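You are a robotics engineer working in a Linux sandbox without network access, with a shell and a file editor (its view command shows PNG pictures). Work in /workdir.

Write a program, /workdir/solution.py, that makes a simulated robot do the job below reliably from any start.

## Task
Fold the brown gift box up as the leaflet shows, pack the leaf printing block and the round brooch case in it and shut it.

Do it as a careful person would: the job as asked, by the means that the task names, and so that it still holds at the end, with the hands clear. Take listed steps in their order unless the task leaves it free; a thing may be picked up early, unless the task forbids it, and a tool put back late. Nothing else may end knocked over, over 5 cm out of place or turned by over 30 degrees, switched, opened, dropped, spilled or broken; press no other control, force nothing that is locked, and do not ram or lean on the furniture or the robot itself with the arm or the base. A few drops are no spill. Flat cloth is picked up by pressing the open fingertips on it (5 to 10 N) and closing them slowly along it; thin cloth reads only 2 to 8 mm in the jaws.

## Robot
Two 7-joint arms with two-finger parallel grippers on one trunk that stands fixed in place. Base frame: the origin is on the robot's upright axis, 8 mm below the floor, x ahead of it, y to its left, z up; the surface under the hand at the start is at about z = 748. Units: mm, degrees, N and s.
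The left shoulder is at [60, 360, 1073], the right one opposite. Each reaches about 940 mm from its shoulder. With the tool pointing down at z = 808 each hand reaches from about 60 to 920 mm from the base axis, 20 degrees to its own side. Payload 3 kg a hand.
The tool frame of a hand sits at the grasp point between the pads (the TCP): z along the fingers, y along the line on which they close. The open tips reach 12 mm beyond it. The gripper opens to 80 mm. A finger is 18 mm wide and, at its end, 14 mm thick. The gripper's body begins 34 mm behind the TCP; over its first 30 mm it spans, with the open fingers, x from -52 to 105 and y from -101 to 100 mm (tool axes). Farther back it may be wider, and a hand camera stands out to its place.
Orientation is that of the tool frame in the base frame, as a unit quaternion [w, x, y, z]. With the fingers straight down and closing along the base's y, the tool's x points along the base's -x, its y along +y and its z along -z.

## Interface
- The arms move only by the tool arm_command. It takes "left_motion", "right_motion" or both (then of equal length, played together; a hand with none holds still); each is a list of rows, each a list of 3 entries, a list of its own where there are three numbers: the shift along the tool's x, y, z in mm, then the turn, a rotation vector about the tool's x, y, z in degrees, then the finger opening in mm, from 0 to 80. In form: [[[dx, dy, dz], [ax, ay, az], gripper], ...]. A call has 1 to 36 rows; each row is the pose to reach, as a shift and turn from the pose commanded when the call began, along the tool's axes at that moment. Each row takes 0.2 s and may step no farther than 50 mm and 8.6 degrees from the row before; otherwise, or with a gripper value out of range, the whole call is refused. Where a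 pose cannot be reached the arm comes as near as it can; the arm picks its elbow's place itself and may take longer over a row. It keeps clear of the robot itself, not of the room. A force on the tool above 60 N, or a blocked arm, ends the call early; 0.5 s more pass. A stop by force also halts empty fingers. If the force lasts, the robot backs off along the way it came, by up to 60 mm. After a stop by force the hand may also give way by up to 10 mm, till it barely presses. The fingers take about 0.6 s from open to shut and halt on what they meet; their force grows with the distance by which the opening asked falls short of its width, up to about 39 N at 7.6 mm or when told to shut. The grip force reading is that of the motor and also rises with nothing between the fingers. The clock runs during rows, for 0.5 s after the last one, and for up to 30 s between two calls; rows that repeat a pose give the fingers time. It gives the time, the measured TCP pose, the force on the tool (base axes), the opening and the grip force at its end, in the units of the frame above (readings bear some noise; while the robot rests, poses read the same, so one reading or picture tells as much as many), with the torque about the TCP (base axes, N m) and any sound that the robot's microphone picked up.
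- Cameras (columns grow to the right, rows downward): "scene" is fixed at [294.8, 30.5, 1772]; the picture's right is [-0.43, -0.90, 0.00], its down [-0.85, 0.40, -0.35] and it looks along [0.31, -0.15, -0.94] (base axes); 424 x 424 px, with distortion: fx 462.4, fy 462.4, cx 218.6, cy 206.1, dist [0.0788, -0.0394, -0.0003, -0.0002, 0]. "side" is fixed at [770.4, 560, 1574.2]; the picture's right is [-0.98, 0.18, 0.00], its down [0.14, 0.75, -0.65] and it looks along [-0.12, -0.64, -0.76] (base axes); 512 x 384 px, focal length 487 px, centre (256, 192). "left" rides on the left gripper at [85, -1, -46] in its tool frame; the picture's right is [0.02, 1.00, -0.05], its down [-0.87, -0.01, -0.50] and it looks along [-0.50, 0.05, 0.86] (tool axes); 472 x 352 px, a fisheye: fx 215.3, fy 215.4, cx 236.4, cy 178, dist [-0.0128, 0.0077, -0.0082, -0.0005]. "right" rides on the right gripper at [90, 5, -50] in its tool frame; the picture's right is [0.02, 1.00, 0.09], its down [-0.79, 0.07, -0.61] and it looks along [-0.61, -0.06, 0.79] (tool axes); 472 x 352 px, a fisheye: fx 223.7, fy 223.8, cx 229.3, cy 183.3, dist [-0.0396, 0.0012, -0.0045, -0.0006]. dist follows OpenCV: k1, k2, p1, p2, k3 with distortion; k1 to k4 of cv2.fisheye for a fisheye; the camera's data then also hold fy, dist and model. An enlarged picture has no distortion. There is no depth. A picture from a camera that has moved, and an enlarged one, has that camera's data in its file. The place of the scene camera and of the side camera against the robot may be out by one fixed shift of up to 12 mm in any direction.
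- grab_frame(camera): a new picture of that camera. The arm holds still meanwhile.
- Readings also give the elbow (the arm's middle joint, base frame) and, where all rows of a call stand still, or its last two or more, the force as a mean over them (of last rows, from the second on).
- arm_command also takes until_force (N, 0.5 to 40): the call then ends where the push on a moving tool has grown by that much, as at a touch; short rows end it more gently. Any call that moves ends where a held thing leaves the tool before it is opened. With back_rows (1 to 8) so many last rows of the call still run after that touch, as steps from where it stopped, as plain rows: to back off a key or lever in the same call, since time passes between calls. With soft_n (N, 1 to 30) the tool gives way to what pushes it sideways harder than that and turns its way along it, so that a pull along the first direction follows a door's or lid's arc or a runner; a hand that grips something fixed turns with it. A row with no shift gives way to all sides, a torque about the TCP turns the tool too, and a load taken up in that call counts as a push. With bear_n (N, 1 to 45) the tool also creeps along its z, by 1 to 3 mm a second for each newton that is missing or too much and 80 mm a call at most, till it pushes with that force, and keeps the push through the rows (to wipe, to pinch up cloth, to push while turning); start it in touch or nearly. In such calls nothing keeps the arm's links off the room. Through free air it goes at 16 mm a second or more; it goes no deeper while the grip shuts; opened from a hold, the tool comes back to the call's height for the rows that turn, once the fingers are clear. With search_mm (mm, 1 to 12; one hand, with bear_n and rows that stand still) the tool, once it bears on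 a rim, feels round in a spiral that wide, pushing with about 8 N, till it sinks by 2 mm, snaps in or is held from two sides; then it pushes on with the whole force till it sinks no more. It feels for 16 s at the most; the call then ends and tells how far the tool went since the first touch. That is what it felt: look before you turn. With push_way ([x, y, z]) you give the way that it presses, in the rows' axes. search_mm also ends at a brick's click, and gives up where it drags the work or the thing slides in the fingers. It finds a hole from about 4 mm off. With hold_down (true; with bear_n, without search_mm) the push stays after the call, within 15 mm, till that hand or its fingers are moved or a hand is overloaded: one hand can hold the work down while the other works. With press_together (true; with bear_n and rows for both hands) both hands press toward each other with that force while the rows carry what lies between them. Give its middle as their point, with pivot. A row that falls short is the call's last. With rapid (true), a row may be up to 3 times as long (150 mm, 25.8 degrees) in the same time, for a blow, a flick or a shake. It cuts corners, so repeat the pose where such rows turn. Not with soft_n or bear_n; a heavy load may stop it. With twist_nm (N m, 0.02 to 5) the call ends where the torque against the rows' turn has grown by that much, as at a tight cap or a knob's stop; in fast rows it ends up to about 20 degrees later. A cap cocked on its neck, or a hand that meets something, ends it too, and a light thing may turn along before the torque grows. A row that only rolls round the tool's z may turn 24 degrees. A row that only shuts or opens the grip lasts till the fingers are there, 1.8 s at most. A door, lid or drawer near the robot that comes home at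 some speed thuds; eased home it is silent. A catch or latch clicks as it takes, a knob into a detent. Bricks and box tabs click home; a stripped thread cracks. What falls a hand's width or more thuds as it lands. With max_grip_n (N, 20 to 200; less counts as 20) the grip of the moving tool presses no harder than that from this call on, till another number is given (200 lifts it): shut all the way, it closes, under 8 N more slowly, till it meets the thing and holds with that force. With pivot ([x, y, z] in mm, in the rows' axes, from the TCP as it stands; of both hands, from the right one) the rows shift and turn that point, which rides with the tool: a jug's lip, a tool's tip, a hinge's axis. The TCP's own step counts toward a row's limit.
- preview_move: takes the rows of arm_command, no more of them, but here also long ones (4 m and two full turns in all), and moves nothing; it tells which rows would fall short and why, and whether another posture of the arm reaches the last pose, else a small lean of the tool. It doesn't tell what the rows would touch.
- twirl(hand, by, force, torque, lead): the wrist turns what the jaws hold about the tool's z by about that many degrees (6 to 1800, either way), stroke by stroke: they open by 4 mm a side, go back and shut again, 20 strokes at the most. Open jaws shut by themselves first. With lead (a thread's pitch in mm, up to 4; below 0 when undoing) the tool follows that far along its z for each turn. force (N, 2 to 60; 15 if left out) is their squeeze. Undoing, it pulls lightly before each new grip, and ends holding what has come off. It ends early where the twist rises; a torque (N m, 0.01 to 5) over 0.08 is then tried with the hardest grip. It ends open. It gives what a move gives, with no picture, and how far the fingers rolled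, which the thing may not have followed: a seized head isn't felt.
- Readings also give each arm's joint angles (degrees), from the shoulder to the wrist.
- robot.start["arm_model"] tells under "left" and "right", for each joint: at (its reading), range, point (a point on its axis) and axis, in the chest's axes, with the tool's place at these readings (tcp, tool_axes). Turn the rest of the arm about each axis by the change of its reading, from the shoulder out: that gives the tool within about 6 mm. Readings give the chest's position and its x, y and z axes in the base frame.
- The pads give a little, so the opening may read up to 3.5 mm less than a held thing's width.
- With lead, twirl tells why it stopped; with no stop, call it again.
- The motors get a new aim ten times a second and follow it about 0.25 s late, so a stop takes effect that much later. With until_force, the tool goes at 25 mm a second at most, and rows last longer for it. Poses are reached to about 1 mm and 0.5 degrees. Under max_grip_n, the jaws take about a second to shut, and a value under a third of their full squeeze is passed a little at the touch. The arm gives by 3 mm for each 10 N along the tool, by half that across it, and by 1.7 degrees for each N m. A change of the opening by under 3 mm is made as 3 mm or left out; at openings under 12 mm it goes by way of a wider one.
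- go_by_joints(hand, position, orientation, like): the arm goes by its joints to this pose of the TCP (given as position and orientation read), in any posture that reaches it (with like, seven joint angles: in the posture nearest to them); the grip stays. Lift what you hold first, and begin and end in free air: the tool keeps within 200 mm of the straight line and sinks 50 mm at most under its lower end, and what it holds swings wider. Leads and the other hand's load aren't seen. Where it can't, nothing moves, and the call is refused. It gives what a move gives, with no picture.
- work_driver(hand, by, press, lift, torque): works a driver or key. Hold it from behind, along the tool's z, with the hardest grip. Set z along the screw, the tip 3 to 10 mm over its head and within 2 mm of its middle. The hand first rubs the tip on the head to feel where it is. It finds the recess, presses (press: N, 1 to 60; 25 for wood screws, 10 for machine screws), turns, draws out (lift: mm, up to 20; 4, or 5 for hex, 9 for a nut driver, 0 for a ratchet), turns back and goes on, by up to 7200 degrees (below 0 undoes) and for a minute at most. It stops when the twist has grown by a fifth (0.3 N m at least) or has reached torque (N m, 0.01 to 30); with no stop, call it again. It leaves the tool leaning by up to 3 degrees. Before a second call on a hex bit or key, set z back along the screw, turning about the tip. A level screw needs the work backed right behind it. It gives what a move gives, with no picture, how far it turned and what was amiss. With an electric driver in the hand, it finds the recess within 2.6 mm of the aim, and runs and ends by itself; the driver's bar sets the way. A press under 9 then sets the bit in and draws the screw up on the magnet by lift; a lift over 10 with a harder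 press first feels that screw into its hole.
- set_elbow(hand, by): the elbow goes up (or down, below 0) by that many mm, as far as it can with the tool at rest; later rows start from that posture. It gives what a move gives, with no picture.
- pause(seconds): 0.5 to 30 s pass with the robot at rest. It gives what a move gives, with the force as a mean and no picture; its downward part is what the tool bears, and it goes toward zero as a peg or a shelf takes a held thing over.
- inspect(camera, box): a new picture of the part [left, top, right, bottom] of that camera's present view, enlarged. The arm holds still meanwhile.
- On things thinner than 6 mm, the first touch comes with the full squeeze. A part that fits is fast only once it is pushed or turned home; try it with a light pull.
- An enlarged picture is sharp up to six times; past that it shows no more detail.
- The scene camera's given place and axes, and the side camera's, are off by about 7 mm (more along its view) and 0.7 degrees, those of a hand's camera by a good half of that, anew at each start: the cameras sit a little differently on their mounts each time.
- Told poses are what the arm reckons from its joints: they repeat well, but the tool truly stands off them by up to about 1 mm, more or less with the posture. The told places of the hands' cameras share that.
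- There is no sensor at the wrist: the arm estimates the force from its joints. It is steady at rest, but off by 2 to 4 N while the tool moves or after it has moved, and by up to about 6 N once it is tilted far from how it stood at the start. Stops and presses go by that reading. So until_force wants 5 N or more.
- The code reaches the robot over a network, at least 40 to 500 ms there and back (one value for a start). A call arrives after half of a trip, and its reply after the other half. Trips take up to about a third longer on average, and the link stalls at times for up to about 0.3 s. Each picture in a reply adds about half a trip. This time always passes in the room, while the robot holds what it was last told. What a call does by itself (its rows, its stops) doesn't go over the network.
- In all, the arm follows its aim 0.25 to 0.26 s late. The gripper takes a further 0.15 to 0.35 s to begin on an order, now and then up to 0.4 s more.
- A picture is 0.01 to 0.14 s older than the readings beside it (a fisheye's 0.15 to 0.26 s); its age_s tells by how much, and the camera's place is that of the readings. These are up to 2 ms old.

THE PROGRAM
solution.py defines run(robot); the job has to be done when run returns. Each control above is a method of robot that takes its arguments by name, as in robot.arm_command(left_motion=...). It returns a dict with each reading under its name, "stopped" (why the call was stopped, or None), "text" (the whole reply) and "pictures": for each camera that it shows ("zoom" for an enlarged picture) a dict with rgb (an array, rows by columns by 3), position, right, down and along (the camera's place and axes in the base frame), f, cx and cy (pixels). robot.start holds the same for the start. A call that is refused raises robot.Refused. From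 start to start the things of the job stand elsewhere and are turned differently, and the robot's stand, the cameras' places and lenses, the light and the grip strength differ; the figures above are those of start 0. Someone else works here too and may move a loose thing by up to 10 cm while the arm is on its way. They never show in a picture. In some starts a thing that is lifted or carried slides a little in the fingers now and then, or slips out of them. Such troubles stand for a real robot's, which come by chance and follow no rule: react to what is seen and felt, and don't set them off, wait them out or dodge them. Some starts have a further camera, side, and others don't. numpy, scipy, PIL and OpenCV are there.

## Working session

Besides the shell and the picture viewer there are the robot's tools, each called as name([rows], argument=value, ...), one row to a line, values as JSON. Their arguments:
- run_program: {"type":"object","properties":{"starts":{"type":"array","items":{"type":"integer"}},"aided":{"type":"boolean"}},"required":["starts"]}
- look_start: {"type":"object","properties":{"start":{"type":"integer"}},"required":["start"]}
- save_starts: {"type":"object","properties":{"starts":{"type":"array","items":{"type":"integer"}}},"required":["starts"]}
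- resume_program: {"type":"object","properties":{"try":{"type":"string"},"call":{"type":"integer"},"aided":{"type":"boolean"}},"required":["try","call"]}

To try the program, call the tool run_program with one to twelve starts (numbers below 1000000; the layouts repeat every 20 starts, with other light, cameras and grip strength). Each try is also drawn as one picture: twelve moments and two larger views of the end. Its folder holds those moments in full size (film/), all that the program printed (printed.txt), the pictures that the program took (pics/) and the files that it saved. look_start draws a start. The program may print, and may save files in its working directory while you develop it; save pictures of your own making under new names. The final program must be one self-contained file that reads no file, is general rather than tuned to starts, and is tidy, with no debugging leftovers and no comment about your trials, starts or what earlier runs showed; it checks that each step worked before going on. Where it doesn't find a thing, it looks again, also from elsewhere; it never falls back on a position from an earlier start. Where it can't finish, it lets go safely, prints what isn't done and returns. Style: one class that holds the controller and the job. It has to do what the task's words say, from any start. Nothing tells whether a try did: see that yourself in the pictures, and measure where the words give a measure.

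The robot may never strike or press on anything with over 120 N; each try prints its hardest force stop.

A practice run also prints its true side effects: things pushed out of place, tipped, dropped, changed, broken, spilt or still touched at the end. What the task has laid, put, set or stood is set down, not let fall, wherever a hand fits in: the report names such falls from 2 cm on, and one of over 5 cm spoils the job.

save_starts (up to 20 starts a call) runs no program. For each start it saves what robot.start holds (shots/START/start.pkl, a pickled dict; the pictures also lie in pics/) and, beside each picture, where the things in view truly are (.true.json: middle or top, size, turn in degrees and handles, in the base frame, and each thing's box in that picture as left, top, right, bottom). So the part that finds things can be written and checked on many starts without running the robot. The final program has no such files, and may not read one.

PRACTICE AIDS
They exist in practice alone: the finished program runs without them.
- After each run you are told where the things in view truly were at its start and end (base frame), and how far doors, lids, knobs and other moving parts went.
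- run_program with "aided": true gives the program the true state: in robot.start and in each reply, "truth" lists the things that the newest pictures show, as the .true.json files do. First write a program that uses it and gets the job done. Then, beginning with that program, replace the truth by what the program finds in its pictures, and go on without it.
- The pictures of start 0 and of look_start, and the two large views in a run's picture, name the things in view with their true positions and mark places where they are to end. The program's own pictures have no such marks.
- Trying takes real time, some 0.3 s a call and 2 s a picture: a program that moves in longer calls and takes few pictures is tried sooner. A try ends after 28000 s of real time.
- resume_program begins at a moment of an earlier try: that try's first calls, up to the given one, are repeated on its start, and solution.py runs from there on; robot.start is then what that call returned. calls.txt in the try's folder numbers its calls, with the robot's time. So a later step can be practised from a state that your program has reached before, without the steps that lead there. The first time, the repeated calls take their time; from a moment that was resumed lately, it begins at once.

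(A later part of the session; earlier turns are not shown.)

```bash
cd /workdir && cat dev/src/c_see.py dev/src/d_plan.py
```

```text
    # ---------------------------------------------------------------- seeing

    def study_lens(self, hand):
        """Each pixel's ray in the camera's axes, and which pixels look past the hand itself."""
        camera = self.robot.start['pictures'][hand]
        position, turn = self.measured(hand)
        rows, columns = np.indices(camera['rgb'].shape[:2])
        plane = np.dstack([(columns - camera['cx']) / camera['f'], (rows - camera['cy']) / camera['fy']])
        angles = np.linspace(0, 1.3, 400)
        angle = np.interp(np.linalg.norm(plane, axis=2), self.distorted(camera, angles), angles)[..., None]
        rays = np.dstack([unit(plane) * np.sin(angle), np.cos(angle)])
        way = rays @ np.array([camera['right'], camera['down'], camera['along']]) @ turn
        mount = (camera['position'] - position) @ turn
        clear = (way[..., 0] * (TIP - mount[2]) > way[..., 2] * (15 - mount[0])) & (np.linalg.norm(plane, axis=2) < 1)
        return {'rays': rays.astype('f4'), 'clear': ndimage.binary_erosion(clear, iterations=3), 'mount': mount}

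    @staticmethod
    def distorted(camera, angle):
        return angle * np.polyval([*camera['dist'][::-1], 1], np.minimum(angle, 1.3) ** 2)

    def lookout(self, hand, place, roll=0., lean=15., stretch=335):
        """The hand pose that holds its camera at a place in the box frame, or as near it as is easy for the arm."""
        position, turn, opening = self.key(place, rot(Z, roll) @ tool(0, lean), 80, self.lens[hand]['mount'])
        for shoulder, reach in ((SHOULDER[hand].conjugate(), (335, None)), (SHOULDER[hand], (stretch, 755))):
            out = flat(position - 210 * turn[:, 2]) - shoulder
            position = position + lifted(out * (np.clip(abs(out), *reach) / abs(out) - 1), 0)
        return position, turn, opening

    def photograph(self, hand):
        self.wait(.5)
        return self.develop(hand, self.robot.grab_frame(camera=hand)['pictures'][hand])

    def develop(self, hand, picture):
        """Add to a picture how much warmer than the grey table each pixel is, leaving out both hands."""
        rgb = cv2.GaussianBlur(picture['rgb'].astype('f4'), (0, 0), .7) + 1
        clear = self.lens[hand]['clear'].copy()
        position, turn, _ = self.aim['left' if hand == 'right' else 'right']
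        for *part, radius in HAND_BALLS:
            centre = np.array([picture['right'], picture['down'], picture['along']]) @ (position + turn @ part - picture['position'])
            clear &= self.lens[hand]['rays'] @ centre < np.sqrt(abs(centre @ centre - radius ** 2))
        if hand not in self.white:
            lit = rgb[clear & (rgb[..., 2] > np.percentile(rgb[..., 2][clear], 60))]
            self.white[hand] = np.median(lit / lit[:, 1:2], axis=0)
        rgb /= self.white[hand]
        warmth = (rgb[..., 0] - rgb[..., 2]) / (rgb[..., 0] + rgb[..., 2] + 10)
        return dict(picture, hand=hand, colour=np.where(clear[..., None], rgb, np.nan), warmth=np.where(clear, warmth, np.nan))

    def camera_pose(self, view, error=None):
        error = self.mount_error[view['hand']] if error is None else error
        axes = np.array([view['right'], view['down'], view['along']]).T
        return view['position'] + axes @ error[:3], axes @ rot(error[3:])

    def sample(self, view, layer, points):
        """What a layer of the picture shows at a grid of base-frame points; NaN where it cannot see them."""
        eye, axes = self.camera_pose(view)
        way = (points - eye) @ axes
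        angle = np.arctan2(np.hypot(way[..., 0], way[..., 1]), way[..., 2])
        pixels = unit(way[..., :2]) * self.distorted(view, angle)[..., None] * (view['f'], view['fy']) + (view['cx'], view['cy'])
        return cv2.remap(view[layer], pixels.astype('f4'), None, cv2.INTER_LINEAR, borderValue=(np.nan,) * 3)

    def table_grid(self, cell, height=0.):
        x, y = np.meshgrid(np.arange(100, 1100, cell), np.arange(-900, 600, cell), indexing='ij')
        return np.dstack([x, y, np.full(x.shape, self.box[2] + height)])

    @staticmethod
    def silhouette(eye, folds):
        """The panels as a camera at eye (box frame) sees them against the table: (corners, their shadows)."""
        for corners, normal in shape(folds).values():
            corners = np.vstack([corners, corners + 1.5 * normal * np.sign((eye - corners[0]) @ normal)])
            shadows = (eye + (corners - eye) * eye[2] / np.maximum(eye[2] - corners[:, 2:], 20))[:, :2]
            hull = cv2.convexHull(shadows.astype('f4'), returnPoints=False)[:, 0]
            yield corners[hull], shadows[hull]

    def search_box(self, view):
        """Find the box anywhere in a picture by sliding and turning its silhouette over the table."""
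        grid = self.table_grid(6)
        brown = np.nan_to_num(np.clip((self.sample(view, 'warmth', grid) - BROWN) * 20, -1, 1))
        brown = np.pad(brown, 60)
        pattern = np.zeros((121, 121), 'f4')
        for _, shadows in self.silhouette(vec(0, -70, view['position'][2] - self.box[2]), self.folds):
            cv2.fillConvexPoly(pattern, np.round(shadows[:, ::-1] / 6 + 60).astype('i4'), 1)
        pattern = 3 * pattern - 2 * cv2.dilate(pattern, np.ones((7, 7)))
        best = -np.inf
        for yaw in range(-180, 180, 3):
            turned = cv2.warpAffine(pattern, cv2.getRotationMatrix2D((60, 60), yaw, 1), (121, 121))
            _, score, _, (column, row) = cv2.minMaxLoc(cv2.matchTemplate(brown, turned, cv2.TM_CCORR))
            if score > best:
                best, self.box = score, vec(*grid[row, column], yaw)

    def guess_folds(self, view, creases):
        """Set each named crease to the angle at which the silhouette best covers the brown in the picture."""
        x, y = np.mgrid[-250:250, -450:300]
        warmth = self.sample(view, 'warmth', placed(self.box, np.dstack([x, y, 0 * x])))
        brown = np.nan_to_num(np.clip((warmth - BROWN) * 20, -1, 1))
        eye = (self.camera_pose(view)[0] - self.box[:3]) @ rot(Z, self.box[3])

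        def cover(name, angle):
            covered = np.zeros(x.shape, 'u1')
            for _, shadows in self.silhouette(eye, {**self.folds, name: angle}):
                cv2.fillConvexPoly(covered, np.round(shadows[:, ::-1] + (450, 250)).astype('i4'), 1)
            return (brown * covered).sum() - 2 * abs(angle - self.folds.get(name, 0))

        for crease in creases:
            self.folds = {**self.folds, crease: max(range(0, 121, 5), key=lambda angle: cover(crease, angle))}

    def match_edges(self, view, reach):
        """Pair points of the expected silhouette with card-to-table edges within reach of them."""
        eye, axes = self.camera_pose(view)
        local_eye = (eye - self.box[:3]) @ rot(Z, self.box[3])
        covered = np.zeros((1400, 1400), 'u1')
        names, points, ways, shadows_at, normals = [], [], [], [], []
        for index, (corners, shadows) in enumerate(self.silhouette(local_eye, self.folds)):
            cv2.fillConvexPoly(covered, np.round((shadows[:, ::-1] + 700) * 16).astype('i4'), 1, shift=4)
            for k in range(len(corners)):
                run = shadows[k] - shadows[k - 1]
                length = np.linalg.norm(run)
                for t in np.linspace(3, length - 3, int(length / 4)) / length if length > 9 else ():
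                    names.append(index)
                    points.append(corners[k - 1] + t * (corners[k] - corners[k - 1]))
                    ways.append(corners[k] - corners[k - 1])
                    shadows_at.append(shadows[k - 1] + t * run)
                    normals.append(vec(run[1], -run[0]) / length)
        names, points, ways, shadows_at, normals = map(np.array, (names, points, ways, shadows_at, normals))
        outer = np.ones(len(names), bool)
        for distance in (2, 4, 7):
            outer &= covered[tuple(np.clip(np.round(shadows_at + distance * normals + 700), 0, 1399).astype(int).T)] == 0
        names, points, ways, shadows_at, normals = (a[outer] for a in (names, points, ways, shadows_at, normals))
        offsets = np.arange(-reach - 4, reach + 4.1, .5)
        lines = shadows_at[:, None] + offsets[:, None] * normals[:, None]
        lines = placed(self.box, np.dstack([lines, np.zeros(lines.shape[:2])]))
        profile = self.sample(view, 'warmth', lines)
        seen = ~np.isnan(profile).any(axis=1)
        profile = np.nan_to_num(profile)
        fall = -ndimage.gaussian_filter1d(profile, 2, axis=1, order=1, mode='nearest')
        each, peak = np.arange(len(fall)), fall[:, 8:-8].argmax(axis=1) + 8
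        before, at, after = (fall[each, peak + k] for k in (-1, 0, 1))
        inside, outside = profile[each, peak - 8], profile[each, peak + 8]
        found = seen & (at >= np.maximum(before, after)) & (inside - outside > .06) & (inside > BROWN) & (outside < BROWN)
        nudge = .5 * (after - before) / np.maximum(2 * at - before - after, 1e-9)
        edges = lines[each, peak] + nudge[:, None] * (lines[each, peak + 1] - lines[each, peak])
        return {'view': view, 'panel': names[found], 'point': points[found], 'way': ways[found],
                'ray': unit(edges[found] - eye) @ axes, 'expected': names[seen]}

    def fit(self, views, creases=(), reaches=(10, 4), calibrate=False, height_known=True):
        """Refine the box's pose, the named creases and, if asked, the cameras' mounts.

        Returns for each panel in sight the share of its silhouette that the pictures bear out.
        """
        hands = sorted({view['hand'] for view in views}) if calibrate else []
        prior = np.r_[self.box, [self.folds.get(name, 0) for name in creases], np.zeros(6 * len(hands))]
        spread = np.r_[20, 20, .05 if height_known else 20, 10, [20] * len(creases), ([3] * 3 + [.3] * 3) * len(hands)]

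        def unpack(guess):
            errors = dict(zip(hands, guess[4 + len(creases):].reshape(-1, 6)))
            return guess[:4], {**self.folds, **dict(zip(creases, guess[4:]))}, {**self.mount_error, **errors}

        def frames(folds):
            return np.array([np.c_[[c[1] - c[0], c[2] - c[0], normal, c[0]], (0, 0, 0, 1)] for c, normal in shape(folds).values()])

        def misses(guess):
            box, folds, errors = unpack(guess)
            bend = unbend @ frames(folds)
            result = []
            for match in matches:
                eye, axes = self.camera_pose(match['view'], errors[match['view']['hand']])
                own = bend[match['panel']]
                ends = [placed(box, np.einsum('ni,nij->nj', p, own[:, :3, :3]) + own[:, 3, :3]) - eye
                        for p in (match['point'], match['point'] + match['way'])]
                result.append(match['view']['f'] * (unit(np.cross(*ends)) @ axes * match['ray']).sum(axis=1))
            return np.concatenate(result)

        def softened(guess):
            miss = misses(guess)
            return np.r_[miss / np.hypot(1, miss * 6 / reach) ** .75, (guess - prior) / spread]

        guess = np.concatenate([prior[:4 + len(creases)], *(self.mount_error[hand] for hand in hands)])
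        for reach in reaches:
            matches = [self.match_edges(view, reach) for view in views]
            unbend = np.linalg.inv(frames(self.folds))
            guess = least_squares(softened, guess, x_scale=spread, max_nfev=25, ftol=1e-5).x
            self.box, self.folds, self.mount_error = unpack(guess)
        agreeing = np.concatenate([match['panel'] for match in matches])[np.abs(misses(guess)) < 1.3]
        expected = np.concatenate([match['expected'] for match in matches])
        shares = {name: np.sum(agreeing == index) / np.sum(expected == index)
                  for index, name in enumerate(PANELS) if np.sum(expected == index) > 5}
        return {**shares, 'all': len(agreeing) / max(len(expected), 60)}

    def find_good(self, view, name):
        """Where a picture shows the face of one of the goods: its place and heading in the box frame, or None."""
        face, middle = good_face(name), flat((view['position'] - self.box[:3]) @ rot(Z, self.box[3]))
        for span, step in ((340, 20), (70, 3)):
            x, y = np.mgrid[-span:span:2, -span:span:2]
            grid = placed(self.box, lifted(middle, 28) + np.dstack([x, y, 0 * x]))
            warmth = self.sample(view, 'warmth', grid)
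            light = np.log(self.sample(view, 'colour', grid) / 100) @ GOODS[name]['channels']
            light = cv2.GaussianBlur(np.nan_to_num(light).astype('f4'), (0, 0), .9)
            hue = cv2.blur(np.nan_to_num(warmth), (15, 15))
            possible = hue > BROWN if name == 'block' else hue < BROWN / 2
            possible &= cv2.blur(np.isnan(warmth).astype('f4'), (27, 27)) < .03
            possible &= (self.inset(flat(grid)) > 0) & (abs(flat(grid) - SHOULDER['left']) < 850)
            matches = []
            for angle in range(0, 360, step if name == 'block' else 360):
                pattern, weight = cv2.split(cv2.warpAffine(face, cv2.getRotationMatrix2D((26, 26), angle, 1), (53, 53)))
                weight /= weight.sum()
                pattern -= (pattern * weight).sum()
                spread = abs(cv2.filter2D(light ** 2, -1, weight) - cv2.filter2D(light, -1, weight) ** 2) + .002
                likeness = cv2.filter2D(light, -1, pattern * weight) / np.sqrt((pattern ** 2 * weight).sum() * spread)
                _, score, _, (column, row) = cv2.minMaxLoc(likeness * possible)
                matches.append((score, row, column, angle))
            score, row, column, angle = max(matches)
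            middle += x[row, column] + 1j * y[row, column]
        return (middle, angle) if score > GOODS[name]['likeness'] else None

    # ---------------------------------------------------------------- making room

    def map_table(self, views):
        """Find the table's near edge, and how far each place is from the other things that stand on it."""
        cell = 3
        grid = self.table_grid(cell)
        blank = np.zeros(grid.shape[:2], 'u1')
        for corners, _ in shape(self.folds).values():
            cv2.fillConvexPoly(blank, np.round((placed(self.box, corners) - grid[0, 0])[:, 1::-1] / cell).astype('i4'), 1)
        apart = ndimage.distance_transform_edt(blank == 0) * cell > 14
        rise, brown, marked, seen = (np.zeros(blank.shape) for _ in range(4))
        for view in views:
            light = np.log(self.sample(view, 'colour', grid)[..., 1])
            table = np.nanmedian(light[apart & (ndimage.distance_transform_edt(blank == 0) * cell < 60)])
            beyond, before = np.roll(light, -3, axis=0), np.roll(light, 3, axis=0)
            step = np.roll(light, -1, axis=0) - np.roll(light, 1, axis=0)
            rise += np.where(apart & (beyond > table - .4) & (beyond > before + .1) & (step > 0), np.minimum(step, .4), 0)
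            brown += ndimage.binary_opening((self.sample(view, 'warmth', grid) > BROWN * 1.3) & apart, iterations=2)
            marked += np.hypot(*np.gradient(light)) > .03
            seen += ~np.isnan(light)
        best = -1
        for inward in np.exp(1j * np.radians(np.arange(-20, 20, .5))):
            depth, under_box = (flat(grid) / inward).real.ravel(), (flat(self.box) / inward).real
            votes = np.bincount((depth // cell + 200).astype(int), rise.ravel() * (depth < under_box - 30))
            votes = np.convolve(votes, (1, 2, 1), 'same')
            if votes.max() > best:
                best, self.edge = votes.max(), (inward, (votes.argmax() - 199.5) * cell)
        on_table = apart & (self.inset(flat(grid)) > 20) & (np.abs(grid[..., 1] + 100) < 550)
        things = (brown > 0) & on_table
        things |= (marked > 0) & on_table & (ndimage.distance_transform_edt(~things) * cell < 60)
        things = ndimage.binary_opening(ndimage.binary_closing(things, iterations=8)) | (on_table & (seen == 0))
        distance = ndimage.distance_transform_edt(~things) - ndimage.distance_transform_edt(things)
        self.clearance = distance * cell, flat(grid[0, 0]), cell

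    def room(self, places):
        """How far places are from the nearest thing on the table."""
        distance, corner, cell = self.clearance
        cells = (places - corner) / cell
        return ndimage.map_coordinates(distance, (cells.real, cells.imag), order=0, mode='nearest')

    def inset(self, places):
        """How far places lie behind the table's near edge."""
        return (places / self.edge[0]).real - self.edge[1]

    def spot_cost(self, stage, places, turns):
        """How badly each of these poses of the box suits a stage."""
        def lack(margin, softness):
            return np.logaddexp(0, -margin / softness) * softness

        outline, support, farthest, nearest = stage
        zone = np.concatenate([np.linspace(a, b, int(abs(a - b) / 35) + 1, endpoint=False) for a, b in zip(outline, outline[1:])])
        zone = np.r_[zone, .4 * zone[::2].real + 1j * zone[::2].imag]
        zone = np.r_[zone, -zone.conj()]
        elbow_room = abs(places + np.outer(nearest, turns) - SHOULDER['right']).min(axis=0)
        return (5 * lack(self.room(places[:, None] + turns[:, None] * zone).min(axis=1), 8)
                + 2.5 * lack(self.inset(places + turns * support), 8)
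                + 8 * lack(785 - abs(places + turns * farthest - SHOULDER['left']), 8)
                + 8 * lack(elbow_room - 232, 9) + .5 * lack(elbow_room - 350, 20)
                + (np.angle(turns, True) / 4) ** 2 + (np.angle(turns, True) / 14) ** 6 + abs(places - 480) / 10)

    def choose_spot(self, stage):
        """The pose of the box that suits a stage best."""
        places = flat(self.table_grid(7)[28:100, 65:145]).ravel()
        yaws = np.arange(-21, 22, 3)
        costs = [self.spot_cost(stage, places, np.full(len(places), np.exp(1j * np.radians(yaw)))) for yaw in yaws]
        yaw, place = np.unravel_index(np.argmin(costs), np.shape(costs))
        return vec(places[place].real, places[place].imag, self.box[2], yaws[yaw])

    def plan_push(self, goal):
        """The first of up to four pushes that take the blank to a good spot; None if it lies well as it is."""
        def lack(margin):
            return np.maximum(0, -margin).reshape(*margin.shape[:2], -1).max(axis=2)

        pushes = list(steady_pushes())
        edge, way, opening, shifts, swings = map(np.array, zip(*pushes))
        outline = np.array([58 + 189j, 72 + 184j, 114 + 139j, 125 + 118j, 126 + 40j, 126 - 40j, 124 - 120j,
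                            113 - 182j, 113 - 261j, 56 - 324j, -324j, 187j])
        outline = np.r_[outline, -outline[:-2].conj()]
        hand = (edge - 19 * way)[:, None, None]
        fingers = hand + way[:, None, None] * (-9 + 1j * vec(-1, 1) * (opening[:, None, None] / 2 + 14))
        body = hand + way[:, None, None] * (-20 + 1j * vec(-100, 100))
        place, turn = np.array([flat(self.box)]), np.exp(1j * np.radians(self.box[3:]))
        spent, first = np.zeros(1), None
        best = self.spot_cost(TRAY_STAGE, place, turn)[0], None
        for _ in range(4):
            places, turns = place[:, None, None] + turn[:, None, None] * shifts, turn[:, None, None] * swings

            def at(points):
                return places[..., None] + turns[..., None] * points

            stretch = abs(at(hand) - SHOULDER['right'])
            spent = (spent[:, None] + 6 + abs(shifts[:, -1]) / 30 + 6 * lack(self.room(at(outline)[:, :, 1:]) - 12)
                     + 40 * lack(self.room(at(fingers)) - 6) + 2 * lack(self.room(at(body)) + 15)
                     + 30 * lack(np.minimum(stretch - 235, 775 - stretch)) + 12 * (lack(self.inset(at(fingers)) + 10) > 0)
                     + 2 * lack(self.inset(at(np.array([-62j, -230j, 130j]))) - (90, 30, 20))).ravel()
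            place, turn = places[..., -1].ravel(), turns[..., -1].ravel()
            first = np.arange(len(pushes)) if first is None else np.repeat(first, len(pushes))
            yaw = np.angle(turn, True)
            order = np.argsort(spent + .3 * abs(place - flat(goal)) + abs(yaw - goal[3]))[:3000]
            totals = spent[order] + self.spot_cost(TRAY_STAGE, place[order], turn[order])
            if totals.min() < best[0]:
                best = totals.min(), pushes[first[order[totals.argmin()]]]
            _, distinct = np.unique(np.c_[place.real // 25, place.imag // 25, yaw // 8][order], axis=0, return_index=True)
            place, turn, spent, first = (a[order[np.sort(distinct)[:50]]] for a in (place, turn, spent, first))
        return best[1]

    def survey(self):
        """Look over the table with both hands, find the blank and map what stands around it."""
        views = []
        for x in (400, 640):
            self.travel_both({'left': self.lookout('left', (x, 200, 480), lean=10),
                              'right': self.lookout('right', (x, -260, 480), lean=10)}, 340)
            views += [self.photograph(hand) for hand in HANDS]
        for view in views[1:]:
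            self.search_box(view)
            if self.fit(views, reaches=(16, 8, 4), calibrate=True, height_known=False)['all'] > .5:
                self.map_table(views)
                return True
        self.box = vec(0, 0, 740, 0)
        return False

    def locate(self, hand, y, creases=(), height=280):
        """Look at the box from above its end at y, and update its pose and the named creases."""
        for rise in (0, 80, 160):
            self.travel(hand, self.lookout(hand, (0, y, height + rise), -90 * HANDS[hand], rise / 10 - 5))
            self.swing_elbow(hand, self.elbows[hand])
            view, folds = self.photograph(hand), self.folds
            for lost in (False, True):
                if lost:
                    self.search_box(view)
                self.fit([view], (), (12, 6))
                self.guess_folds(view, creases)
                if self.fit([view], creases, (12, 6, 4))['all'] > .55:
                    return
                self.folds = folds
        raise RuntimeError('the box is not to be seen as expected')

    def feel_table(self, hand='right'):
        """Touch the blank's floor: that gives the table's height."""
        def at(z):
            return self.key((0, 0, z), tool(90), 80)

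        self.travel(hand, at(30), 150)
        if not self.touch(hand, at(-25)):
            raise RuntimeError('the table is not where it seemed')
        self.box[2] += self.spot(hand)[2] - 3
        self.move(hand, [at(-1.5)], 3)
        self.box[2] += self.spot(hand)[2] - 3

    def push_blank(self, hand='right'):
        """Push the flat blank by its edges to where there is room to fold it."""
        goal = self.choose_spot(TRAY_STAGE)
        for _ in range(12):
            self.locate(hand, -250, height=330)
            push = self.plan_push(goal)
            if push is None:
                return
            edge, way, opening, shifts, turns = push
            middle = self.easy_roll(hand, self.box) - 40 - self.box[3]
            roll = middle + wrap(2 * (np.angle(way, True) - middle)) / 2
            centre = shifts[-1] / (1 - turns[-1])

            def at(turn, gap, z):
                place = centre + turn * (edge - (9 + gap) * way - centre)
                return self.key((place.real, place.imag, z), tool(roll + np.angle(turn, True)), opening)

            # Fingertips that start beyond the table must pass over its edge.
            z = 1 if self.inset(flat(at(1, 9, 0)[0])) > 50 else 1.9
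            self.travel(hand, at(1, 9, 4))
            self.move(hand, [at(1, 9, z)] * 2)
            z += np.clip(z - self.spot(hand)[2], -.7, .7)
            blocked = self.move(hand, [at(turn, 0, z) for turn in turns[-1] ** np.linspace(0, 1, 9)], 8, 4,
                                may_stop=True, until_force=12)
            self.move(hand, [self.shifted(hand, vec(-4 * way.real, -4 * way.imag, 4))])
            if not blocked:
                self.box = vec(*placed(self.box, (shifts[-1].real, shifts[-1].imag, 0)), self.box[3] + np.angle(turns[-1], True))
        raise RuntimeError('the blank does not go to a free place')

    def calibrate_cameras(self):
        """See the blank with each hand rolled three ways: that tells how the cameras really sit on the hands."""
        views = []
        for hand, own in (('right', -1), ('left', 1)):
            middle = self.easy_roll(hand, self.box) - self.box[3] - 15 * own
            for roll, back, height, lean in ((90, 110, 280, 5), (0, 110, 210, 12), (-90, -10, 300, 18)):
                roll = middle + roll * own
                self.travel(hand, self.lookout(hand, vec(0, 20 * own - 50, height) - back * rot(Z, roll) @ X, roll, lean))
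                views.append(self.photograph(hand))
            self.park(hand)
        if self.fit(views, reaches=(10, 4, 4), calibrate=True)['all'] < .6:
            raise RuntimeError('the views of the blank do not agree')
```

```bash
cd /workdir && cat dev/src/f_pack.py dev/m2.py dev/dbg.py dev/mk.sh dev/sm.sh dev/lg.sh; for s in 26 33 38 31 27; do echo == $s; C=170 dev/lg.sh 052_start$s 1 400 | tail -7; done
```

```text
    # ---------------------------------------------------------------- packing

    def look_for(self, name, hand='left'):
        """Find one of the goods and look at it from straight above: its place and heading in the box frame."""
        for place in (60 + 240j, 180 + 200j, -40 + 380j, 120 - 20j, -100 + 60j):
            for height in (380, 260, 260, 260):
                roll = self.easy_roll(hand, placed(self.box, lifted(place, 0))) - self.box[3] - 70
                self.travel(hand, self.lookout(hand, lifted(place, height), roll, 12), 200)
                found = self.find_good(self.photograph(hand), name)
                if not found:
                    break
                if height < 300 and abs(found[0] - place) < 20:
                    return found
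                place = found[0]
        raise RuntimeError(f'the {name} is not to be found')

    @staticmethod
    def choose_grip(name, lying):
        """How to take one of the goods: (the fingers' room beside the other one and the tray's walls, the hand's roll)."""
        def room(roll):
            corners = (vec(-9, 0, 9)[:, None] + 1j * (GOODS[name]['opening'] / 2 + vec(0, 7, 14))).ravel()
            fingers = middle + np.r_[corners, -corners] * np.exp(1j * np.radians(roll))
            gaps = [abs(outside(fingers, 76.5, 78)) - 4]
            for other, (place, angle) in lying.items():
                own = (fingers - place) / np.exp(1j * np.radians(angle))
                if other != name:
                    gaps.append(outside(own, 40, 24) if other == 'block' else abs(own) - 28)
            return min(np.min(gaps), 12)

        middle, along = lying[name]
        rolls = [wrap(2 * along + 90) / 2 - 45] if name == 'block' else range(-150, 31, 10)
        roll = max(rolls, key=lambda roll: room(roll) - abs(roll + 80) / 50)
        return room(roll), roll

    def take_up(self, name, place, roll, hand='left'):
        """Go down over one of the goods, if it still lies there, and grip it. Tells whether it is in the hand."""
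        def at(z):
            return self.key(lifted(place, z), tool(roll), GOODS[name]['opening'])

        self.travel(hand, at(105))
        found = self.find_good(self.photograph(hand), name)
        if found and abs(found[0] - place) > 14:
            return False
        self.move(hand, [at(60)], 12)
        if not self.touch(hand, at(-6)) or self.spot(hand)[2] > 15.5:
            return False
        self.move(hand, [at(self.spot(hand)[2] + 7)])
        self.grip(hand, 0)
        return 5 < GOODS[name]['opening'] - self.reading[hand + '_width'] < 26

    def carry_to(self, place, roll, hand='left'):
        """Carry what the hand holds, low except over the tray, and lower it till it stands. Tells whether it is still held."""
        def at(where, z):
            return self.key(lifted(where, z), tool(roll), 0)

        here = self.spot(hand)
        far = here[1] > 150 > place.imag
        keys = [self.shifted(hand, ((45 if far else 73) - here[2]) * Z)]
        keys += [at(place.real + 150j, z) for z in (45, 73) if far] + [at(place, 73)] * 2
        if not self.move(hand, keys, 14, 6, may_stop=True):
            self.touch(hand, at(place, 0))
        self.wait(1)
        return self.reading[hand + '_width'] > 30

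    def pack_one(self, name, place, roll, goal, hand='left'):
        """Bring one of the goods to a goal in the tray; tells whether it was set down there."""
        done = self.take_up(name, place, roll) and self.carry_to(goal, GOODS[name]['roll'])
        if done and self.spot(hand)[2] > 19:
            self.carry_to(place, roll)
            done = False
        self.grip(hand, min(self.reading[hand + '_width'] + 8, 80))
        self.move(hand, [self.shifted(hand, 70 * Z)], 12)
        return done

    def pack_goods(self):
        def clear_of_the_lid(name):
            place, angle = lying[name]
            half = (29, 29) if name == 'case' else abs(rot(Z, angle)[:2, :2]) @ (40, 24)
            return abs(place.real) + half[0] < 66 and -80 + half[1] < place.imag < 66 - half[1]

        set_down = set()
        for _ in range(10):
            self.locate('left', 110, ['back', 'lid'], 330)
            lying = {name: self.look_for(name) for name in GOODS}
            grips = {name: self.choose_grip(name, lying) for name in GOODS}
            loose = [name for name in GOODS if not clear_of_the_lid(name) or name not in set_down and grips[name][0] > 0]
            if not loose:
                return
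            name = max(loose, key=lambda name: min(grips[name][0], 4))
            set_down.discard(name)
            beside_case = 15 * (name == 'block' and clear_of_the_lid('case'))
            if self.pack_one(name, lying[name][0], grips[name][1], GOODS[name]['place'] + beside_case):
                set_down.add(name)
        raise RuntimeError('the goods do not go into the tray')

RESUME=None
FROM='survey'; TO=None
def main(j):
    steps='survey() feel_table() push_blank() calibrate_cameras() fold_sides() fold_ears("right") fold_ears("left") fold_front() lock_front() carry_tray() raise_back() fold_wings() fold_flap() stand_lid() pack_goods() shut_lid()'.split()
    a=[s.startswith(FROM) for s in steps].index(True)
    for s in steps[a:]:
        if TO and s.startswith(TO): return
        j.log('STEP',s); eval('j.'+s)
    print('DONE')

import time, pickle, traceback, glob
np.set_printoptions(legacy='1.25',precision=1, suppress=True, linewidth=200)
AB={'left side':'Ls','right side':'Rs','left front ear':'Lfe','right front ear':'Rfe','left back ear':'Lbe','right back ear':'Rbe','front wall':'fw','wall top':'wt','inner wall':'iw','back wall':'bw','lid':'lid','left lid wing':'Lw','right lid wing':'Rw','lid flap':'fl'}
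def truebox(T):
    if 'brown gift box' not in T: return np.full(4,np.nan)
    b=T['brown gift box']; P=[b['centre'][:2]];Q=[(0,0)]
    for k,q in (('front wall',(0,81.5)),('back wall',(0,-81.5)),('left side',(76.5,0)),('right side',(-76.5,0))):
        if k in T: P.append(T[k]['pivot'][:2]);Q.append(q)
    if all(abs(T[k]['now'])<3 for k in ('lid','back wall') if k in T):
        for k,q in (('lid',(0,-130.5)),('lid flap',(0,-283.7))):
            if k in T: P.append(T[k]['pivot'][:2]);Q.append(q)
    if len(P)<3: return vec(*b['centre'][:2],b['foot_top_z'][0],wrap(b['yaw']-180))
    P=np.array(P)@(1,1j);Q=np.array(Q)@(1,1j); r=((P-P.mean())*(Q-Q.mean()).conj()).sum(); r/=abs(r); o=P.mean()-r*Q.mean()
    return vec(o.real,o.imag,b['foot_top_z'][0],np.degrees(np.angle(r)))
class Spy:
    def __init__(s,robot): s.r=robot; s.start=robot.start; s.n=0; s.T={}; s.note(robot.start); s.job=None; s.t0=time.time(); s.states={}
    def note(s,r):
        if r.get('truth'): s.T={t['name'].replace('brown gift box ',''):t for t in r['truth']}
        return r
    def __getattr__(s,k):
        def f(**kw):
            if s.job: s.states[s.n]=s.job.state()
            if s.n>1100 or time.time()-s.t0>3600: raise TimeoutError('WATCHDOG')
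            s.n+=1; return s.note(getattr(s.r,k)(**kw))
        return f
class Dbg(GiftBoxJob):
    SKIP=('robot','reading','lens','D','last','logf','clearance')
    def __init__(s,robot,resume=None):
        s.logf=open('log.txt','w'); s.last={}
        spy=Spy(robot)
        if resume:
            D=pickle.load(open(glob.glob(f'/workdir/runs/{resume[0]}/data.pkl')[0],'rb')); spy.start=D['start']
        super().__init__(spy); s.D={'start':spy.start,'views':[]}
        if resume:
            s.__dict__.update(pickle.loads(D['states'][resume[1]])); s.clearance=D['clearance']; spy.n=resume[1]; spy.states=D['states']; s.wait(.5)
        spy.job=s
    def state(s): return pickle.dumps({k:v for k,v in s.__dict__.items() if k not in s.SKIP})
    def short(s):
        out=[]; T=s.robot.T
        for k,a in AB.items():
            if k in T and abs(T[k]['now']-s.last.get(k,0))>=1: out.append(f"{a}={T[k]['now']:.0f}"); s.last[k]=T[k]['now']
        if 'brown gift box' in T:
            e=s.box-truebox(T)
            if np.abs(e-s.last.get('e',99)).max()>1: out.append(f'err{e}'); s.last['e']=e
            if T['brown gift box']['tilt']!=s.last.get('t',0): s.last['t']=T['brown gift box']['tilt']; out.append(f"tilt{s.last['t']}")
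        return ' '.join(out)
    def log(s,*a): print(s.robot.n,f"{s.reading['time_s']:.0f}s",*a,s.short(),file=s.logf,flush=True)
    def where(s):
        return '/'.join(f.name for f in traceback.extract_stack() if hasattr(GiftBoxJob,f.name) and f.name not in ('take','play','move','run','fit','__init__'))
    def take(s,r):
        super().take(r); w=s.where()
        if 'photograph' in w or ('swing_elbow' in w and not r['stopped'] and s.robot.n>20): return
        ex=' | '.join(l for l in r['text'].split('\n') if not l.startswith(('left_','right_','chest','time_s','hardest press','stops so far','left joints','right joints')) and 'as much as was asked' not in l)
        h=s.last.get('h',[])
        s.log(w,*[f"{k[0]}{s.spot(k)} F{s.force(k).round()} w{r[k+'_width']}"+s.elb(k) for k in h],ex[:150])
    def play(s,paths,*a,**k):
        s.last['h']=list(paths); return super().play(paths,*a,**k)
    def develop(s,h,p):
        s.D['views'].append(dict(n=s.robot.n,tag=s.where(),hand=h,pic=p,T=s.robot.T,state=s.state())); return super().develop(h,p)
    def fit(s,views,creases=(),*a,**k):
        q=super().fit(views,creases,*a,**k)
        if a!=((12,6),): s.last.pop('e',0); s.log('  FIT',s.where(),s.box.round()[[0,1,3]],f"{q['all']:.2f}",*[round(s.folds[c]) for c in creases])
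        return q
    def find_good(s,v,name):
        f=super().find_good(v,name); t=s.robot.T.get({'block':'leaf printing block','case':'round brooch case'}[name])
        tr=t and (np.round(flat((vec(*t['centre'])-s.box[:3])@rot(Z,s.box[3]))),round(wrap(t['yaw']-s.box[3]-180)),round(t['foot_top_z'][0]-s.box[2]),t['tilt'])
        s.log('GOOD',name,f and (np.round(f[0]),wrap(f[1])),tr); return f
    def lag(s,h,w):
        v=super().lag(h,w); s.log('LAG',round(v,1)); return v
    def balls(s,k):
        P,R=s.arm_chain(k,s.reading[k+'_joint angles']); zt=R[:,2]; W,O,E,S=P[5],P[7]-207.4*zt,P[3],P[0]
        u=unit(O-W); n=unit(np.cross(u,zt))*-HANDS[k]; f=rot(unit(np.cross(E-S,W-S)),12.13)@unit(W-E)
        B=[(W+n*80,52),(W+n*20,55),(W+n*95-f*55,38),(W+n*85-f*110,36),(W+n*50-f*170,52),(W-f*230,58),(W-f*320,60),(E,75),(O-zt*35,48),(O+zt*10,50),(O+zt*70,45)]
        B+=[(P[7]+R@vec(*p),r) for *p,r in [(0,y,-60,27) for y in (-75,-37,0,37,75)]+[(-35,0,-80,20),(87,0,-58,22)]]
        al=unit(W-S); sd=unit(np.cross(Z,al))
        return np.array([b[0] for b in B]),np.array([b[1] for b in B]),HANDS[k]*heading(((E-S)@np.cross(al,sd),(E-S)@sd))
    def elb(s,k):
        L,R=s.balls('left'),s.balls('right'); D=np.linalg.norm(L[0][:,None]-R[0][None],axis=2)-L[1][:,None]-R[1][None]; D[11:,11:]=999
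        A=L if k=='left' else R; sw=A[2]; J=s.reading[k+'_joint angles']; low=(A[0][:8,2]-A[1][:8]).min()-s.box[2]
        lo,hi=np.transpose(s.robot.start['arm_model'][k]['range']); m=np.minimum(J-lo,hi-J)
        q=[h for h in s.pinning if h!=k and s.force(h)[2]<20]
        return ((f' sw{sw:.0f}' if abs(sw-s.elbows[k])>25 and k not in s.pinning else '')+(f' GAP{D.min():.0f}' if D.min()<25 else '')+(f' LOW{low:.0f}' if low<50 else '')
          +(f' LIM{m.argmin()+1}:{J[m.argmin()]:.0f}' if m.min()<5 else '')+''.join(f' WEAK{s.force(h)[2]:.0f}' for h in q))
    def dump(s):
        s.robot.states[s.robot.n]=s.state(); s.D['states']=s.robot.states; s.D['clearance']=getattr(s,'clearance',None); pickle.dump(s.D,open('data.pkl','wb'))
def run(robot):
    j=Dbg(robot,RESUME)
    try: main(j)
    except Exception as e:
        print('EXC',j.robot.n,repr(e)[:200]); j.log(traceback.format_exc())
    finally: j.dump()
RESUME=None
#!/bin/sh
# mk.sh [RUNDIR CALL FROM [TO]]
cd /workdir; cat dev/src/*.py dev/dbg.py dev/m2.py > solution.py
[ -n "$2" ] && echo "RESUME=('$1',$2); FROM='$3'; TO='$4'" >> solution.py
python3 -m py_compile solution.py
#!/bin/sh
# sm.sh RUN : one-glance summary of each start
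for d in /workdir/runs/$1*; do echo "== ${d##*/} $(tail -1 $d/printed.txt | cut -c1-150)"; grep ' STEP' $d/log.txt | awk '{printf "%s:%s ", substr($4,1,12), $1}' | sed 's/[()"]//g'; echo; grep -o 'leant on something, up to [0-9]*\|GAP[-0-9]*\|LOW[-0-9]*\|LIM[0-9]\|out of reach\|held thing' $d/log.txt | sed 's/GAP\(1\|2\)[0-9]/GAP\1x/' | sort | uniq -c | tr -s ' ' | tr '\n' ';'; echo " lifts $(grep -c LAG $d/log.txt)"; done
#!/bin/sh
# lg.sh RUNDIRPREFIX from to [all]
awk -v a=${2:-0} -v b=${3:-9999} '$1>=a && $1<=b' /workdir/runs/$1*/log.txt | grep -v '^  ' | grep -v "${4}travel [lr]\[[^=]*w[0-9.]*  *$" | sed 's/  */ /g; s/\[ /[/g; s/\. / /g; s/\.\]/]/g; s/ \]/]/g; s/^\([0-9]*\) [0-9]*s \([a-z_]*\/\)*\([a-z_]*\)/\1 \3/; s/ {}//g; s/FIT [a-z_/]*/FIT/; s/hand out of reach, approached as far as the arm can/OOR/; s/-0 /0 /g; s/\.0\([] ]\)/\1/g' | sed "s/the held thing left the tool; the commanded pose is now the measured one/HELD/; s/stopped in row/row/" | cut -c1-${C:-150}
== 26
203 fold_front l[0.2 185 60.3] F[0 2 1] w41.8 
204 fold_front l[0.6 63.8 45.9] F[0 4 3] w41.9 Lfe=92 Rfe=92 fw=91 wt=59 iw=41
205 fold_front l[1.7 71.1 27.3] F[1 3 -1] w25 WEAK4 row 12 (left hand): HELD Ls=89 Rs=89 wt=88 iw=60
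206 fold_front l[1.1 71.2 24.2] F[1 5 5] w24.7 wt=91
207 fold_front l[0.1 73.9 21.9] F[1 2 7] w20.3 Lfe=90 Rfe=90 wt=94 iw=64
208 fold_front l[0.1 74.6 22.4] F[1 -2 8] w18.7 fw=89 wt=92 iw=69
208 Traceback (most recent call last):
== 33
177 fold_front l[0.4 184.8 60.5] F[-2 0 1] w41.9 sw26 
178 fold_front l[0.4 63.6 46.5] F[-1 1 3] w41.9 Ls=85 Lfe=94 Rfe=92 fw=91 wt=54 iw=47
179 fold_front l[0.8 69.7 28.3] F[0 0 -0] w27.1 WEAK4 row 11 (left hand): HELD Ls=89 Rs=89 Lfe=92 wt=88 iw=56
180 fold_front l[0 70.2 23.8] F[-1 -1 5] w26.4 wt=94
181 fold_front l[-0.1 73.1 22.8] F[0 0 10] w20.8 Ls=90 Rs=90 Lfe=90 Rfe=90 wt=96 iw=62
182 fold_front l[-0.3 74 22.6] F[1 -5 8] w19.5 fw=89 wt=95 iw=65
182 Traceback (most recent call last):
== 38
161 grip l[-0.1 116.6 77.5] F[0 1 1] w41.7 fw=48 bw=0 tilt0
162 fold_front l[-0.3 185.5 60.8] F[0 0 -2] w41.7 
163 fold_front l[1.3 64.7 46.7] F[-1 5 3] w41.7 Rs=88 Lfe=95 Rfe=97 fw=91 wt=79 iw=14
164 fold_front l[1.5 70.5 26.4] F[0 3 8] w26.1 Ls=90 Rs=90 Lfe=91 Rfe=91 wt=98 iw=46
165 fold_front l[2 73.3 25] F[-3 4 16] w19.2 wt=95 iw=63 err[-1.7 -0.2 0.5 0]
166 fold_front l[1.8 74.5 25.2] F[-1 1 16] w16.8 Ls=89 Rs=89 Lfe=90 Rfe=90 wt=89 iw=72
166 Traceback (most recent call last):
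== 31
194 fold_front l[-0.1 184.7 61] F[1 2 0] w42 
195 fold_front l[0.4 63.1 45.9] F[3 4 0] w42 Lfe=94 Rfe=94 fw=91 wt=66 iw=32
196 fold_front l[2.3 73.7 25.8] F[0 0 -3] w26.9 WEAK5 row 12 (left hand): HELD Ls=90 Rs=90 Lfe=90 Rfe=90 wt=96 iw=49 err[-1.6 -3.7 -0.3 -0.2]
197 fold_front l[1.7 72.8 25.2] F[1 7 6] w27.4 
198 fold_front l[1.9 76.3 24.6] F[-1 8 11] w20.2 wt=97 iw=59
199 fold_front l[1.9 76.7 24.7] F[-1 3 12] w19.3 wt=94 iw=64
199 Traceback (most recent call last):
== 27
183 fold_front l[-0.7 185.1 60.5] F[-1 -2 0] w41.7 
184 fold_front l[0 64.3 46.6] F[1 3 4] w41.7 Rs=88 Lfe=92 Rfe=92 fw=91 wt=74 iw=21
185 fold_front l[0.7 69.2 32.9] F[-1 2 2] w25.5 WEAK4 row 12 (left hand): HELD Ls=90 Rs=90 Lfe=90 Rfe=90 wt=97 iw=39 err[-1.7 0.4 -1.1 0.3]
186 fold_front l[0.4 69.9 23.3] F[-1 -1 6] w24.6 iw=53
187 fold_front l[0.5 72.3 22.2] F[-2 -3 11] w19.8 fw=90 wt=95 iw=63
188 fold_front l[0.5 73.3 22.3] F[-1 -7 10] w18 wt=91 iw=70
188 Traceback (most recent call last):
```

```bash
cd /workdir && for s in 24 26 33 31 38; do echo == $s; C=150 dev/lg.sh 049_start$s 1 400 | grep -A22 'fold_front.*fw=[78]' | head -24 | tail -20; done; sed -n '/def fold_front/,/def carry_tray/p' dev/src_049/e_fold.py; tail -3 runs/052_start24/calls.txt | cut -c1-400
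```

```text
== 24
181 grip l[0.6 117.8 76.8] F[-1 1 -0] w33.9 iw=15 bw=1 err[-0.6 -2.4 -0.1 -1] tilt1
182 fold_front l[0.9 182.9 52.8] F[-2 0 -1] w33.9 sw19 wt=6 iw=14 tilt0
183 fold_front l[0.8 66.4 46.2] F[-2 5 5] w34.4 Rs=87 Lfe=96 Rfe=100 fw=91 wt=60 iw=44 err[-1.7 -1.6 -0.1 -0.7]
184 fold_front l[1.5 69.4 18] F[0 4 4] w28.7 Ls=88 Lfe=92 Rfe=92 wt=75 iw=76
185 fold_front l[1.5 74.7 16.5] F[-1 3 2] w18.3 Rs=88 Lfe=91 Rfe=91 wt=76 iw=90
186 fold_front l[1.4 77.2 17.3] F[-3 1 -1] w12.7 WEAK2 row 4 (left hand): HELD Lfe=90 Rfe=90 fw=90 wt=68 iw=106
187 fold_front l[-0.2 77.8 15.6] F[0 -2 0] w12.7 bw=-0
188 fold_front l[-0.3 78.9 15] F[0 -3 -1] w9.2 wt=70 iw=110
188 STEP lock_front() 
189 lock_front l[0.5 78.6 11.1] F[-6 10 23] w9.2 
190 lock_front l[0.1 81.5 9.4] F[-2 -2 -1] w16.7 
191 lock_front l[0.4 82.7 8.2] F[-2 -3 8] w16.7 sw-15 wt=76 iw=104
192 lock_front l[0.5 83.1 7.9] F[-5 2 17] w17.4 sw-16 heard: click, click fw=91 wt=80 iw=101
193 lock_front l[0.7 83.1 7.5] F[-4 6 21] w17.4 sw-16 wt=86 iw=94
194 lock_front l[0.9 83.3 7.1] F[-5 4 28] w17.6 sw-17 Ls=89 Rs=89 wt=90 iw=90
195 lock_front l[1 83.1 7.3] F[-6 6 31] w16.9 sw-18 wt=92 iw=88
196 wait l[1.1 83 7.1] F[-6 5 30] w16.9 sw-18 wt=94 iw=87
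197 lock_front l[0.2 82.4 6.9] F[-2 -2 -1] w16.7 fw=90
198 lock_front l[0.4 79.3 7.8] F[0 1 -1] w29.7 wt=93
198 STEP carry_tray() 
== 26
188 grip l[-0.2 118.1 77.7] F[1 0 0] w33.8 iw=14 bw=1 tilt1
189 fold_front l[0.4 183.2 53.6] F[1 1 1] w33.8 fw=47 iw=13 bw=0 tilt0
190 fold_front l[1 68.8 46.7] F[-2 10 8] w34.9 Lfe=97 Rfe=108 fw=91 wt=40 iw=64
191 fold_front l[2.7 71 29.1] F[-1 16 25] w31.3 Ls=84 Lfe=92 Rfe=95 wt=36 iw=102
192 fold_front l[2.7 76.5 24.4] F[-1 13 16] w21.1 Ls=86 Rfe=92 wt=44 iw=112
193 fold_front l[2.7 80 19.9] F[3 10 9] w13.7 Ls=88 Lfe=90 Rfe=90 wt=51 iw=120
194 fold_front l[2.6 82.4 18.8] F[1 15 11] w8.8 wt=58 iw=122
194 STEP lock_front() 
195 lock_front l[2.6 82.2 18.6] F[-7 28 39] w8.8 wt=59 iw=120
196 lock_front l[-0.2 80.6 10.5] F[-1 -1 -0] w16 fw=90 wt=54 iw=119
197 lock_front l[0.9 81.7 9.2] F[1 1 8] w16 wt=56
198 lock_front l[1.1 82.1 8.2] F[-1 0 15] w16 wt=66 iw=110
199 lock_front l[1.3 82.8 7.9] F[-5 6 23] w16.2 sw-15 Rs=88 wt=69 iw=108
200 lock_front l[1.5 83.1 8] F[-4 5 25] w16.4 sw-15 
201 lock_front l[1.9 82.8 8.1] F[-4 8 31] w16.2 sw-16 
202 wait l[2 82.8 8] F[-4 7 31] w16 sw-16 
203 lock_front l[0.7 80.8 8.4] F[0 -1 1] w16 iw=105
204 lock_front l[0.5 82 8.6] F[-7 21 23] w9.2 wt=66 iw=114
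205 lock_front l[0.4 80.2 10.2] F[2 2 -1] w13.3 wt=62 iw=112
206 lock_front l[0.2 80.4 8.8] F[0 2 8] w13.3 wt=64 iw=111
== 33
== 31
185 grip l[0 117.6 76.6] F[0 0 -2] w33.9 fw=46 iw=17 bw=1 tilt1
186 fold_front l[0.1 182.8 52.8] F[2 2 -1] w33.9 iw=16 bw=0 tilt0
187 fold_front l[1.3 65.8 48.6] F[3 5 8] w33.6 Ls=64 Rs=64 Lfe=156 Rfe=156 fw=110 wt=44 iw=31 err[-0.8 -1.4 -0.4 0.1]
188 fold_front l[0.7 63 26.9] F[1 -3 18] w28.3 Lfe=171 Rfe=172 fw=107 wt=103 iw=25
189 fold_front l[0.6 69.2 27.7] F[-2 -2 18] w22.4 Rs=67 Lfe=170 Rfe=170 fw=98 wt=128 iw=10
190 fold_front l[0.6 73.1 28.1] F[-3 2 20] w18.8 Lfe=168 Rfe=169 fw=93 wt=140 iw=2
191 fold_front l[0.6 73.7 28.1] F[-2 1 19] w18.5 wt=142
191 STEP lock_front() 
192 lock_front l[0.7 73.8 28.1] F[-10 15 51] w18.5 fw=92
193 lock_front l[0.6 74.6 28.1] F[-3 1 29] w18.5 
194 lock_front l[0.8 74.2 27.2] F[-5 -2 37] w19.3 
195 lock_front l[1.3 74 25.5] F[-7 -1 44] w20.7 
196 wait l[1.4 74.2 25.4] F[-7 0 44] w21 fw=91 wt=143
197 lock_front l[1.4 74.5 25.3] F[-4 1 28] w20.2 Lfe=166 Rfe=168 fw=89 wt=142 iw=5
198 lock_front l[1.5 74.6 25.1] F[-12 18 51] w19.9 
199 lock_front l[1.6 74.6 25.1] F[-3 1 25] w19.9 
200 lock_front l[1.7 74.9 24.9] F[-4 5 35] w20.2 wt=145 iw=1
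201 lock_front l[1.6 74.8 24.8] F[-4 8 45] w21 wt=146 iw=0
202 wait l[1.7 74.7 24.7] F[-4 7 44] w21 
203 lock_front l[1.7 74.5 24.4] F[-2 3 28] w20.2 
== 38
151 fold_front l[0.4 83.2 87.1] F[1 4 1] w2.7 Lfe=89 Rfe=89 fw=86 wt=3 iw=0 bw=2 tilt2
152 wait l[0.4 82.7 86.7] F[3 4 1] w2.7 iw=-1
153 fold_front l[0.2 117.1 76.9] F[-2 1 0] w2.7 fw=54 wt=11 iw=12
154 grip l[0.5 117.7 77.5] F[-1 1 -0] w33.6 fw=49 iw=10 bw=0 tilt0
155 fold_front l[-0.2 182.2 53.1] F[0 2 -1] w33.6 
156 fold_front l[2.6 67.7 47.2] F[1 7 7] w33.3 Ls=62 Rs=62 Lfe=154 Rfe=154 fw=111 wt=51 iw=18 err[-1.4 0.4 0 0.3]
157 fold_front l[2.6 61.1 33] F[0 -3 26] w28.2 Ls=55 Rs=55 Lfe=172 Rfe=172 fw=115 wt=108 iw=5
158 fold_front l[2.9 62.7 34.1] F[2 -11 27] w19.2 Ls=62 Rs=62 fw=109 wt=120 iw=2
159 fold_front l[3 68.7 34.9] F[-1 -5 31] w13.8 Ls=63 Rs=66 Lfe=170 fw=101 wt=145 iw=-15
160 fold_front l[2.7 72.1 35.1] F[-5 3 33] w10.2 Lfe=169 Rfe=169 fw=98 wt=164 iw=-30
160 STEP lock_front() 
161 lock_front l[4.5 71.3 35.6] F[2 3 5] w9.6 WEAK5 row 12 (left hand): the force on the tool passed its limit at 64 N (the readings are from after th
161 Traceback (most recent call last):
    def fold_front(self, hand='left'):
        """Pull the front wall up, then roll its top and the inner wall over the ears."""
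        def pulled(wall):
            inner = 62 + wall * 28 / 90
            place = vec(0, 81.5, 1.5) + rot(X, wall) @ (52.5 * Y) + rot(X, inner) @ (33 * Y)
            return self.key(place, tool(0, 0, 90 - inner), 0)

        def outer_pad(y, z, lean, opening):
            return self.key((0, y, z), tool(0, 0, lean), opening, (0, max(opening, 10) / 2, TIP))

        self.hold('right', -115)
        self.pinch_end(hand, 'inner')
        self.move(hand, [pulled(wall) for wall in np.linspace(0, 90, 16)])
        self.wait(SET_TIME)
        self.move(hand, [pulled(wall) for wall in np.linspace(90, 55, 6)])
        self.grip(hand, 34)
        self.move(hand, [outer_pad(*k, 34) for k in ((180, 105, 20), (210, 85, 25), (198, 45, 28))], 15)
        self.move(hand, [outer_pad(*k, 34) for k in ((142, 48, 30), (122, 46, 30), (101, 42, 30), (83, 40, 28), (83, 40, 10))], 5, 3)
        self.move(hand, [outer_pad(*k) for k in ((83, 34, 0, 30), (83, 16, 0, 28))], 5, 3)
        for opening in (18, 12, 0):
            self.move(hand, [outer_pad(83, 16, 0, opening)] * 3, 2)

    def lock_front(self, hand='left'):
        """Drag the pinched inner wall down, then press on the wall's top with the palm till both tabs click home."""
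        def inner_pad(y, z, lean, opening):
            return self.key((0, y, z), tool(0, 0, lean), opening, (0, -max(opening, 10) / 2, TIP))

        for more, opening in ((0, 16), (2, 13), (4, 16), (4, 11)):
            self.move(hand, [inner_pad(73, 15, 0, 0)] * 4 + [inner_pad(73, -more, 0, 0)], 2)
            self.move(hand, [inner_pad(73, 10, 0, 0)] + [inner_pad(73, 10, 0, opening)] * 3, 4)
            for y, z, lean in ((75, 4, -2), (76, -1, -4), (77, -5, -6), (78, -8, -8), (78, -10 - more, -10)):
                if self.force(hand)[2] < 40:
                    self.move(hand, [inner_pad(y, z, lean, opening)], 2)
            self.wait(5)
            self.move(hand, [inner_pad(73, 8, 0, opening)], 4)
            if self.clicks >= 2:
                break
        else:
            raise RuntimeError('the tabs do not click')
        self.move(hand, [inner_pad(63, 8, 0, 30)] * 3, 4)
        self.folds.update({name: 90 for name in ('front', 'top', 'inner', ('side', 1), ('side', -1), ('ear', 1, 1), ('ear', -1, 1))})

    def carry_tray(self, hand='left'):
194 520.3 s arm_command
195 522.0 s arm_command
196 523.7 s arm_command
```

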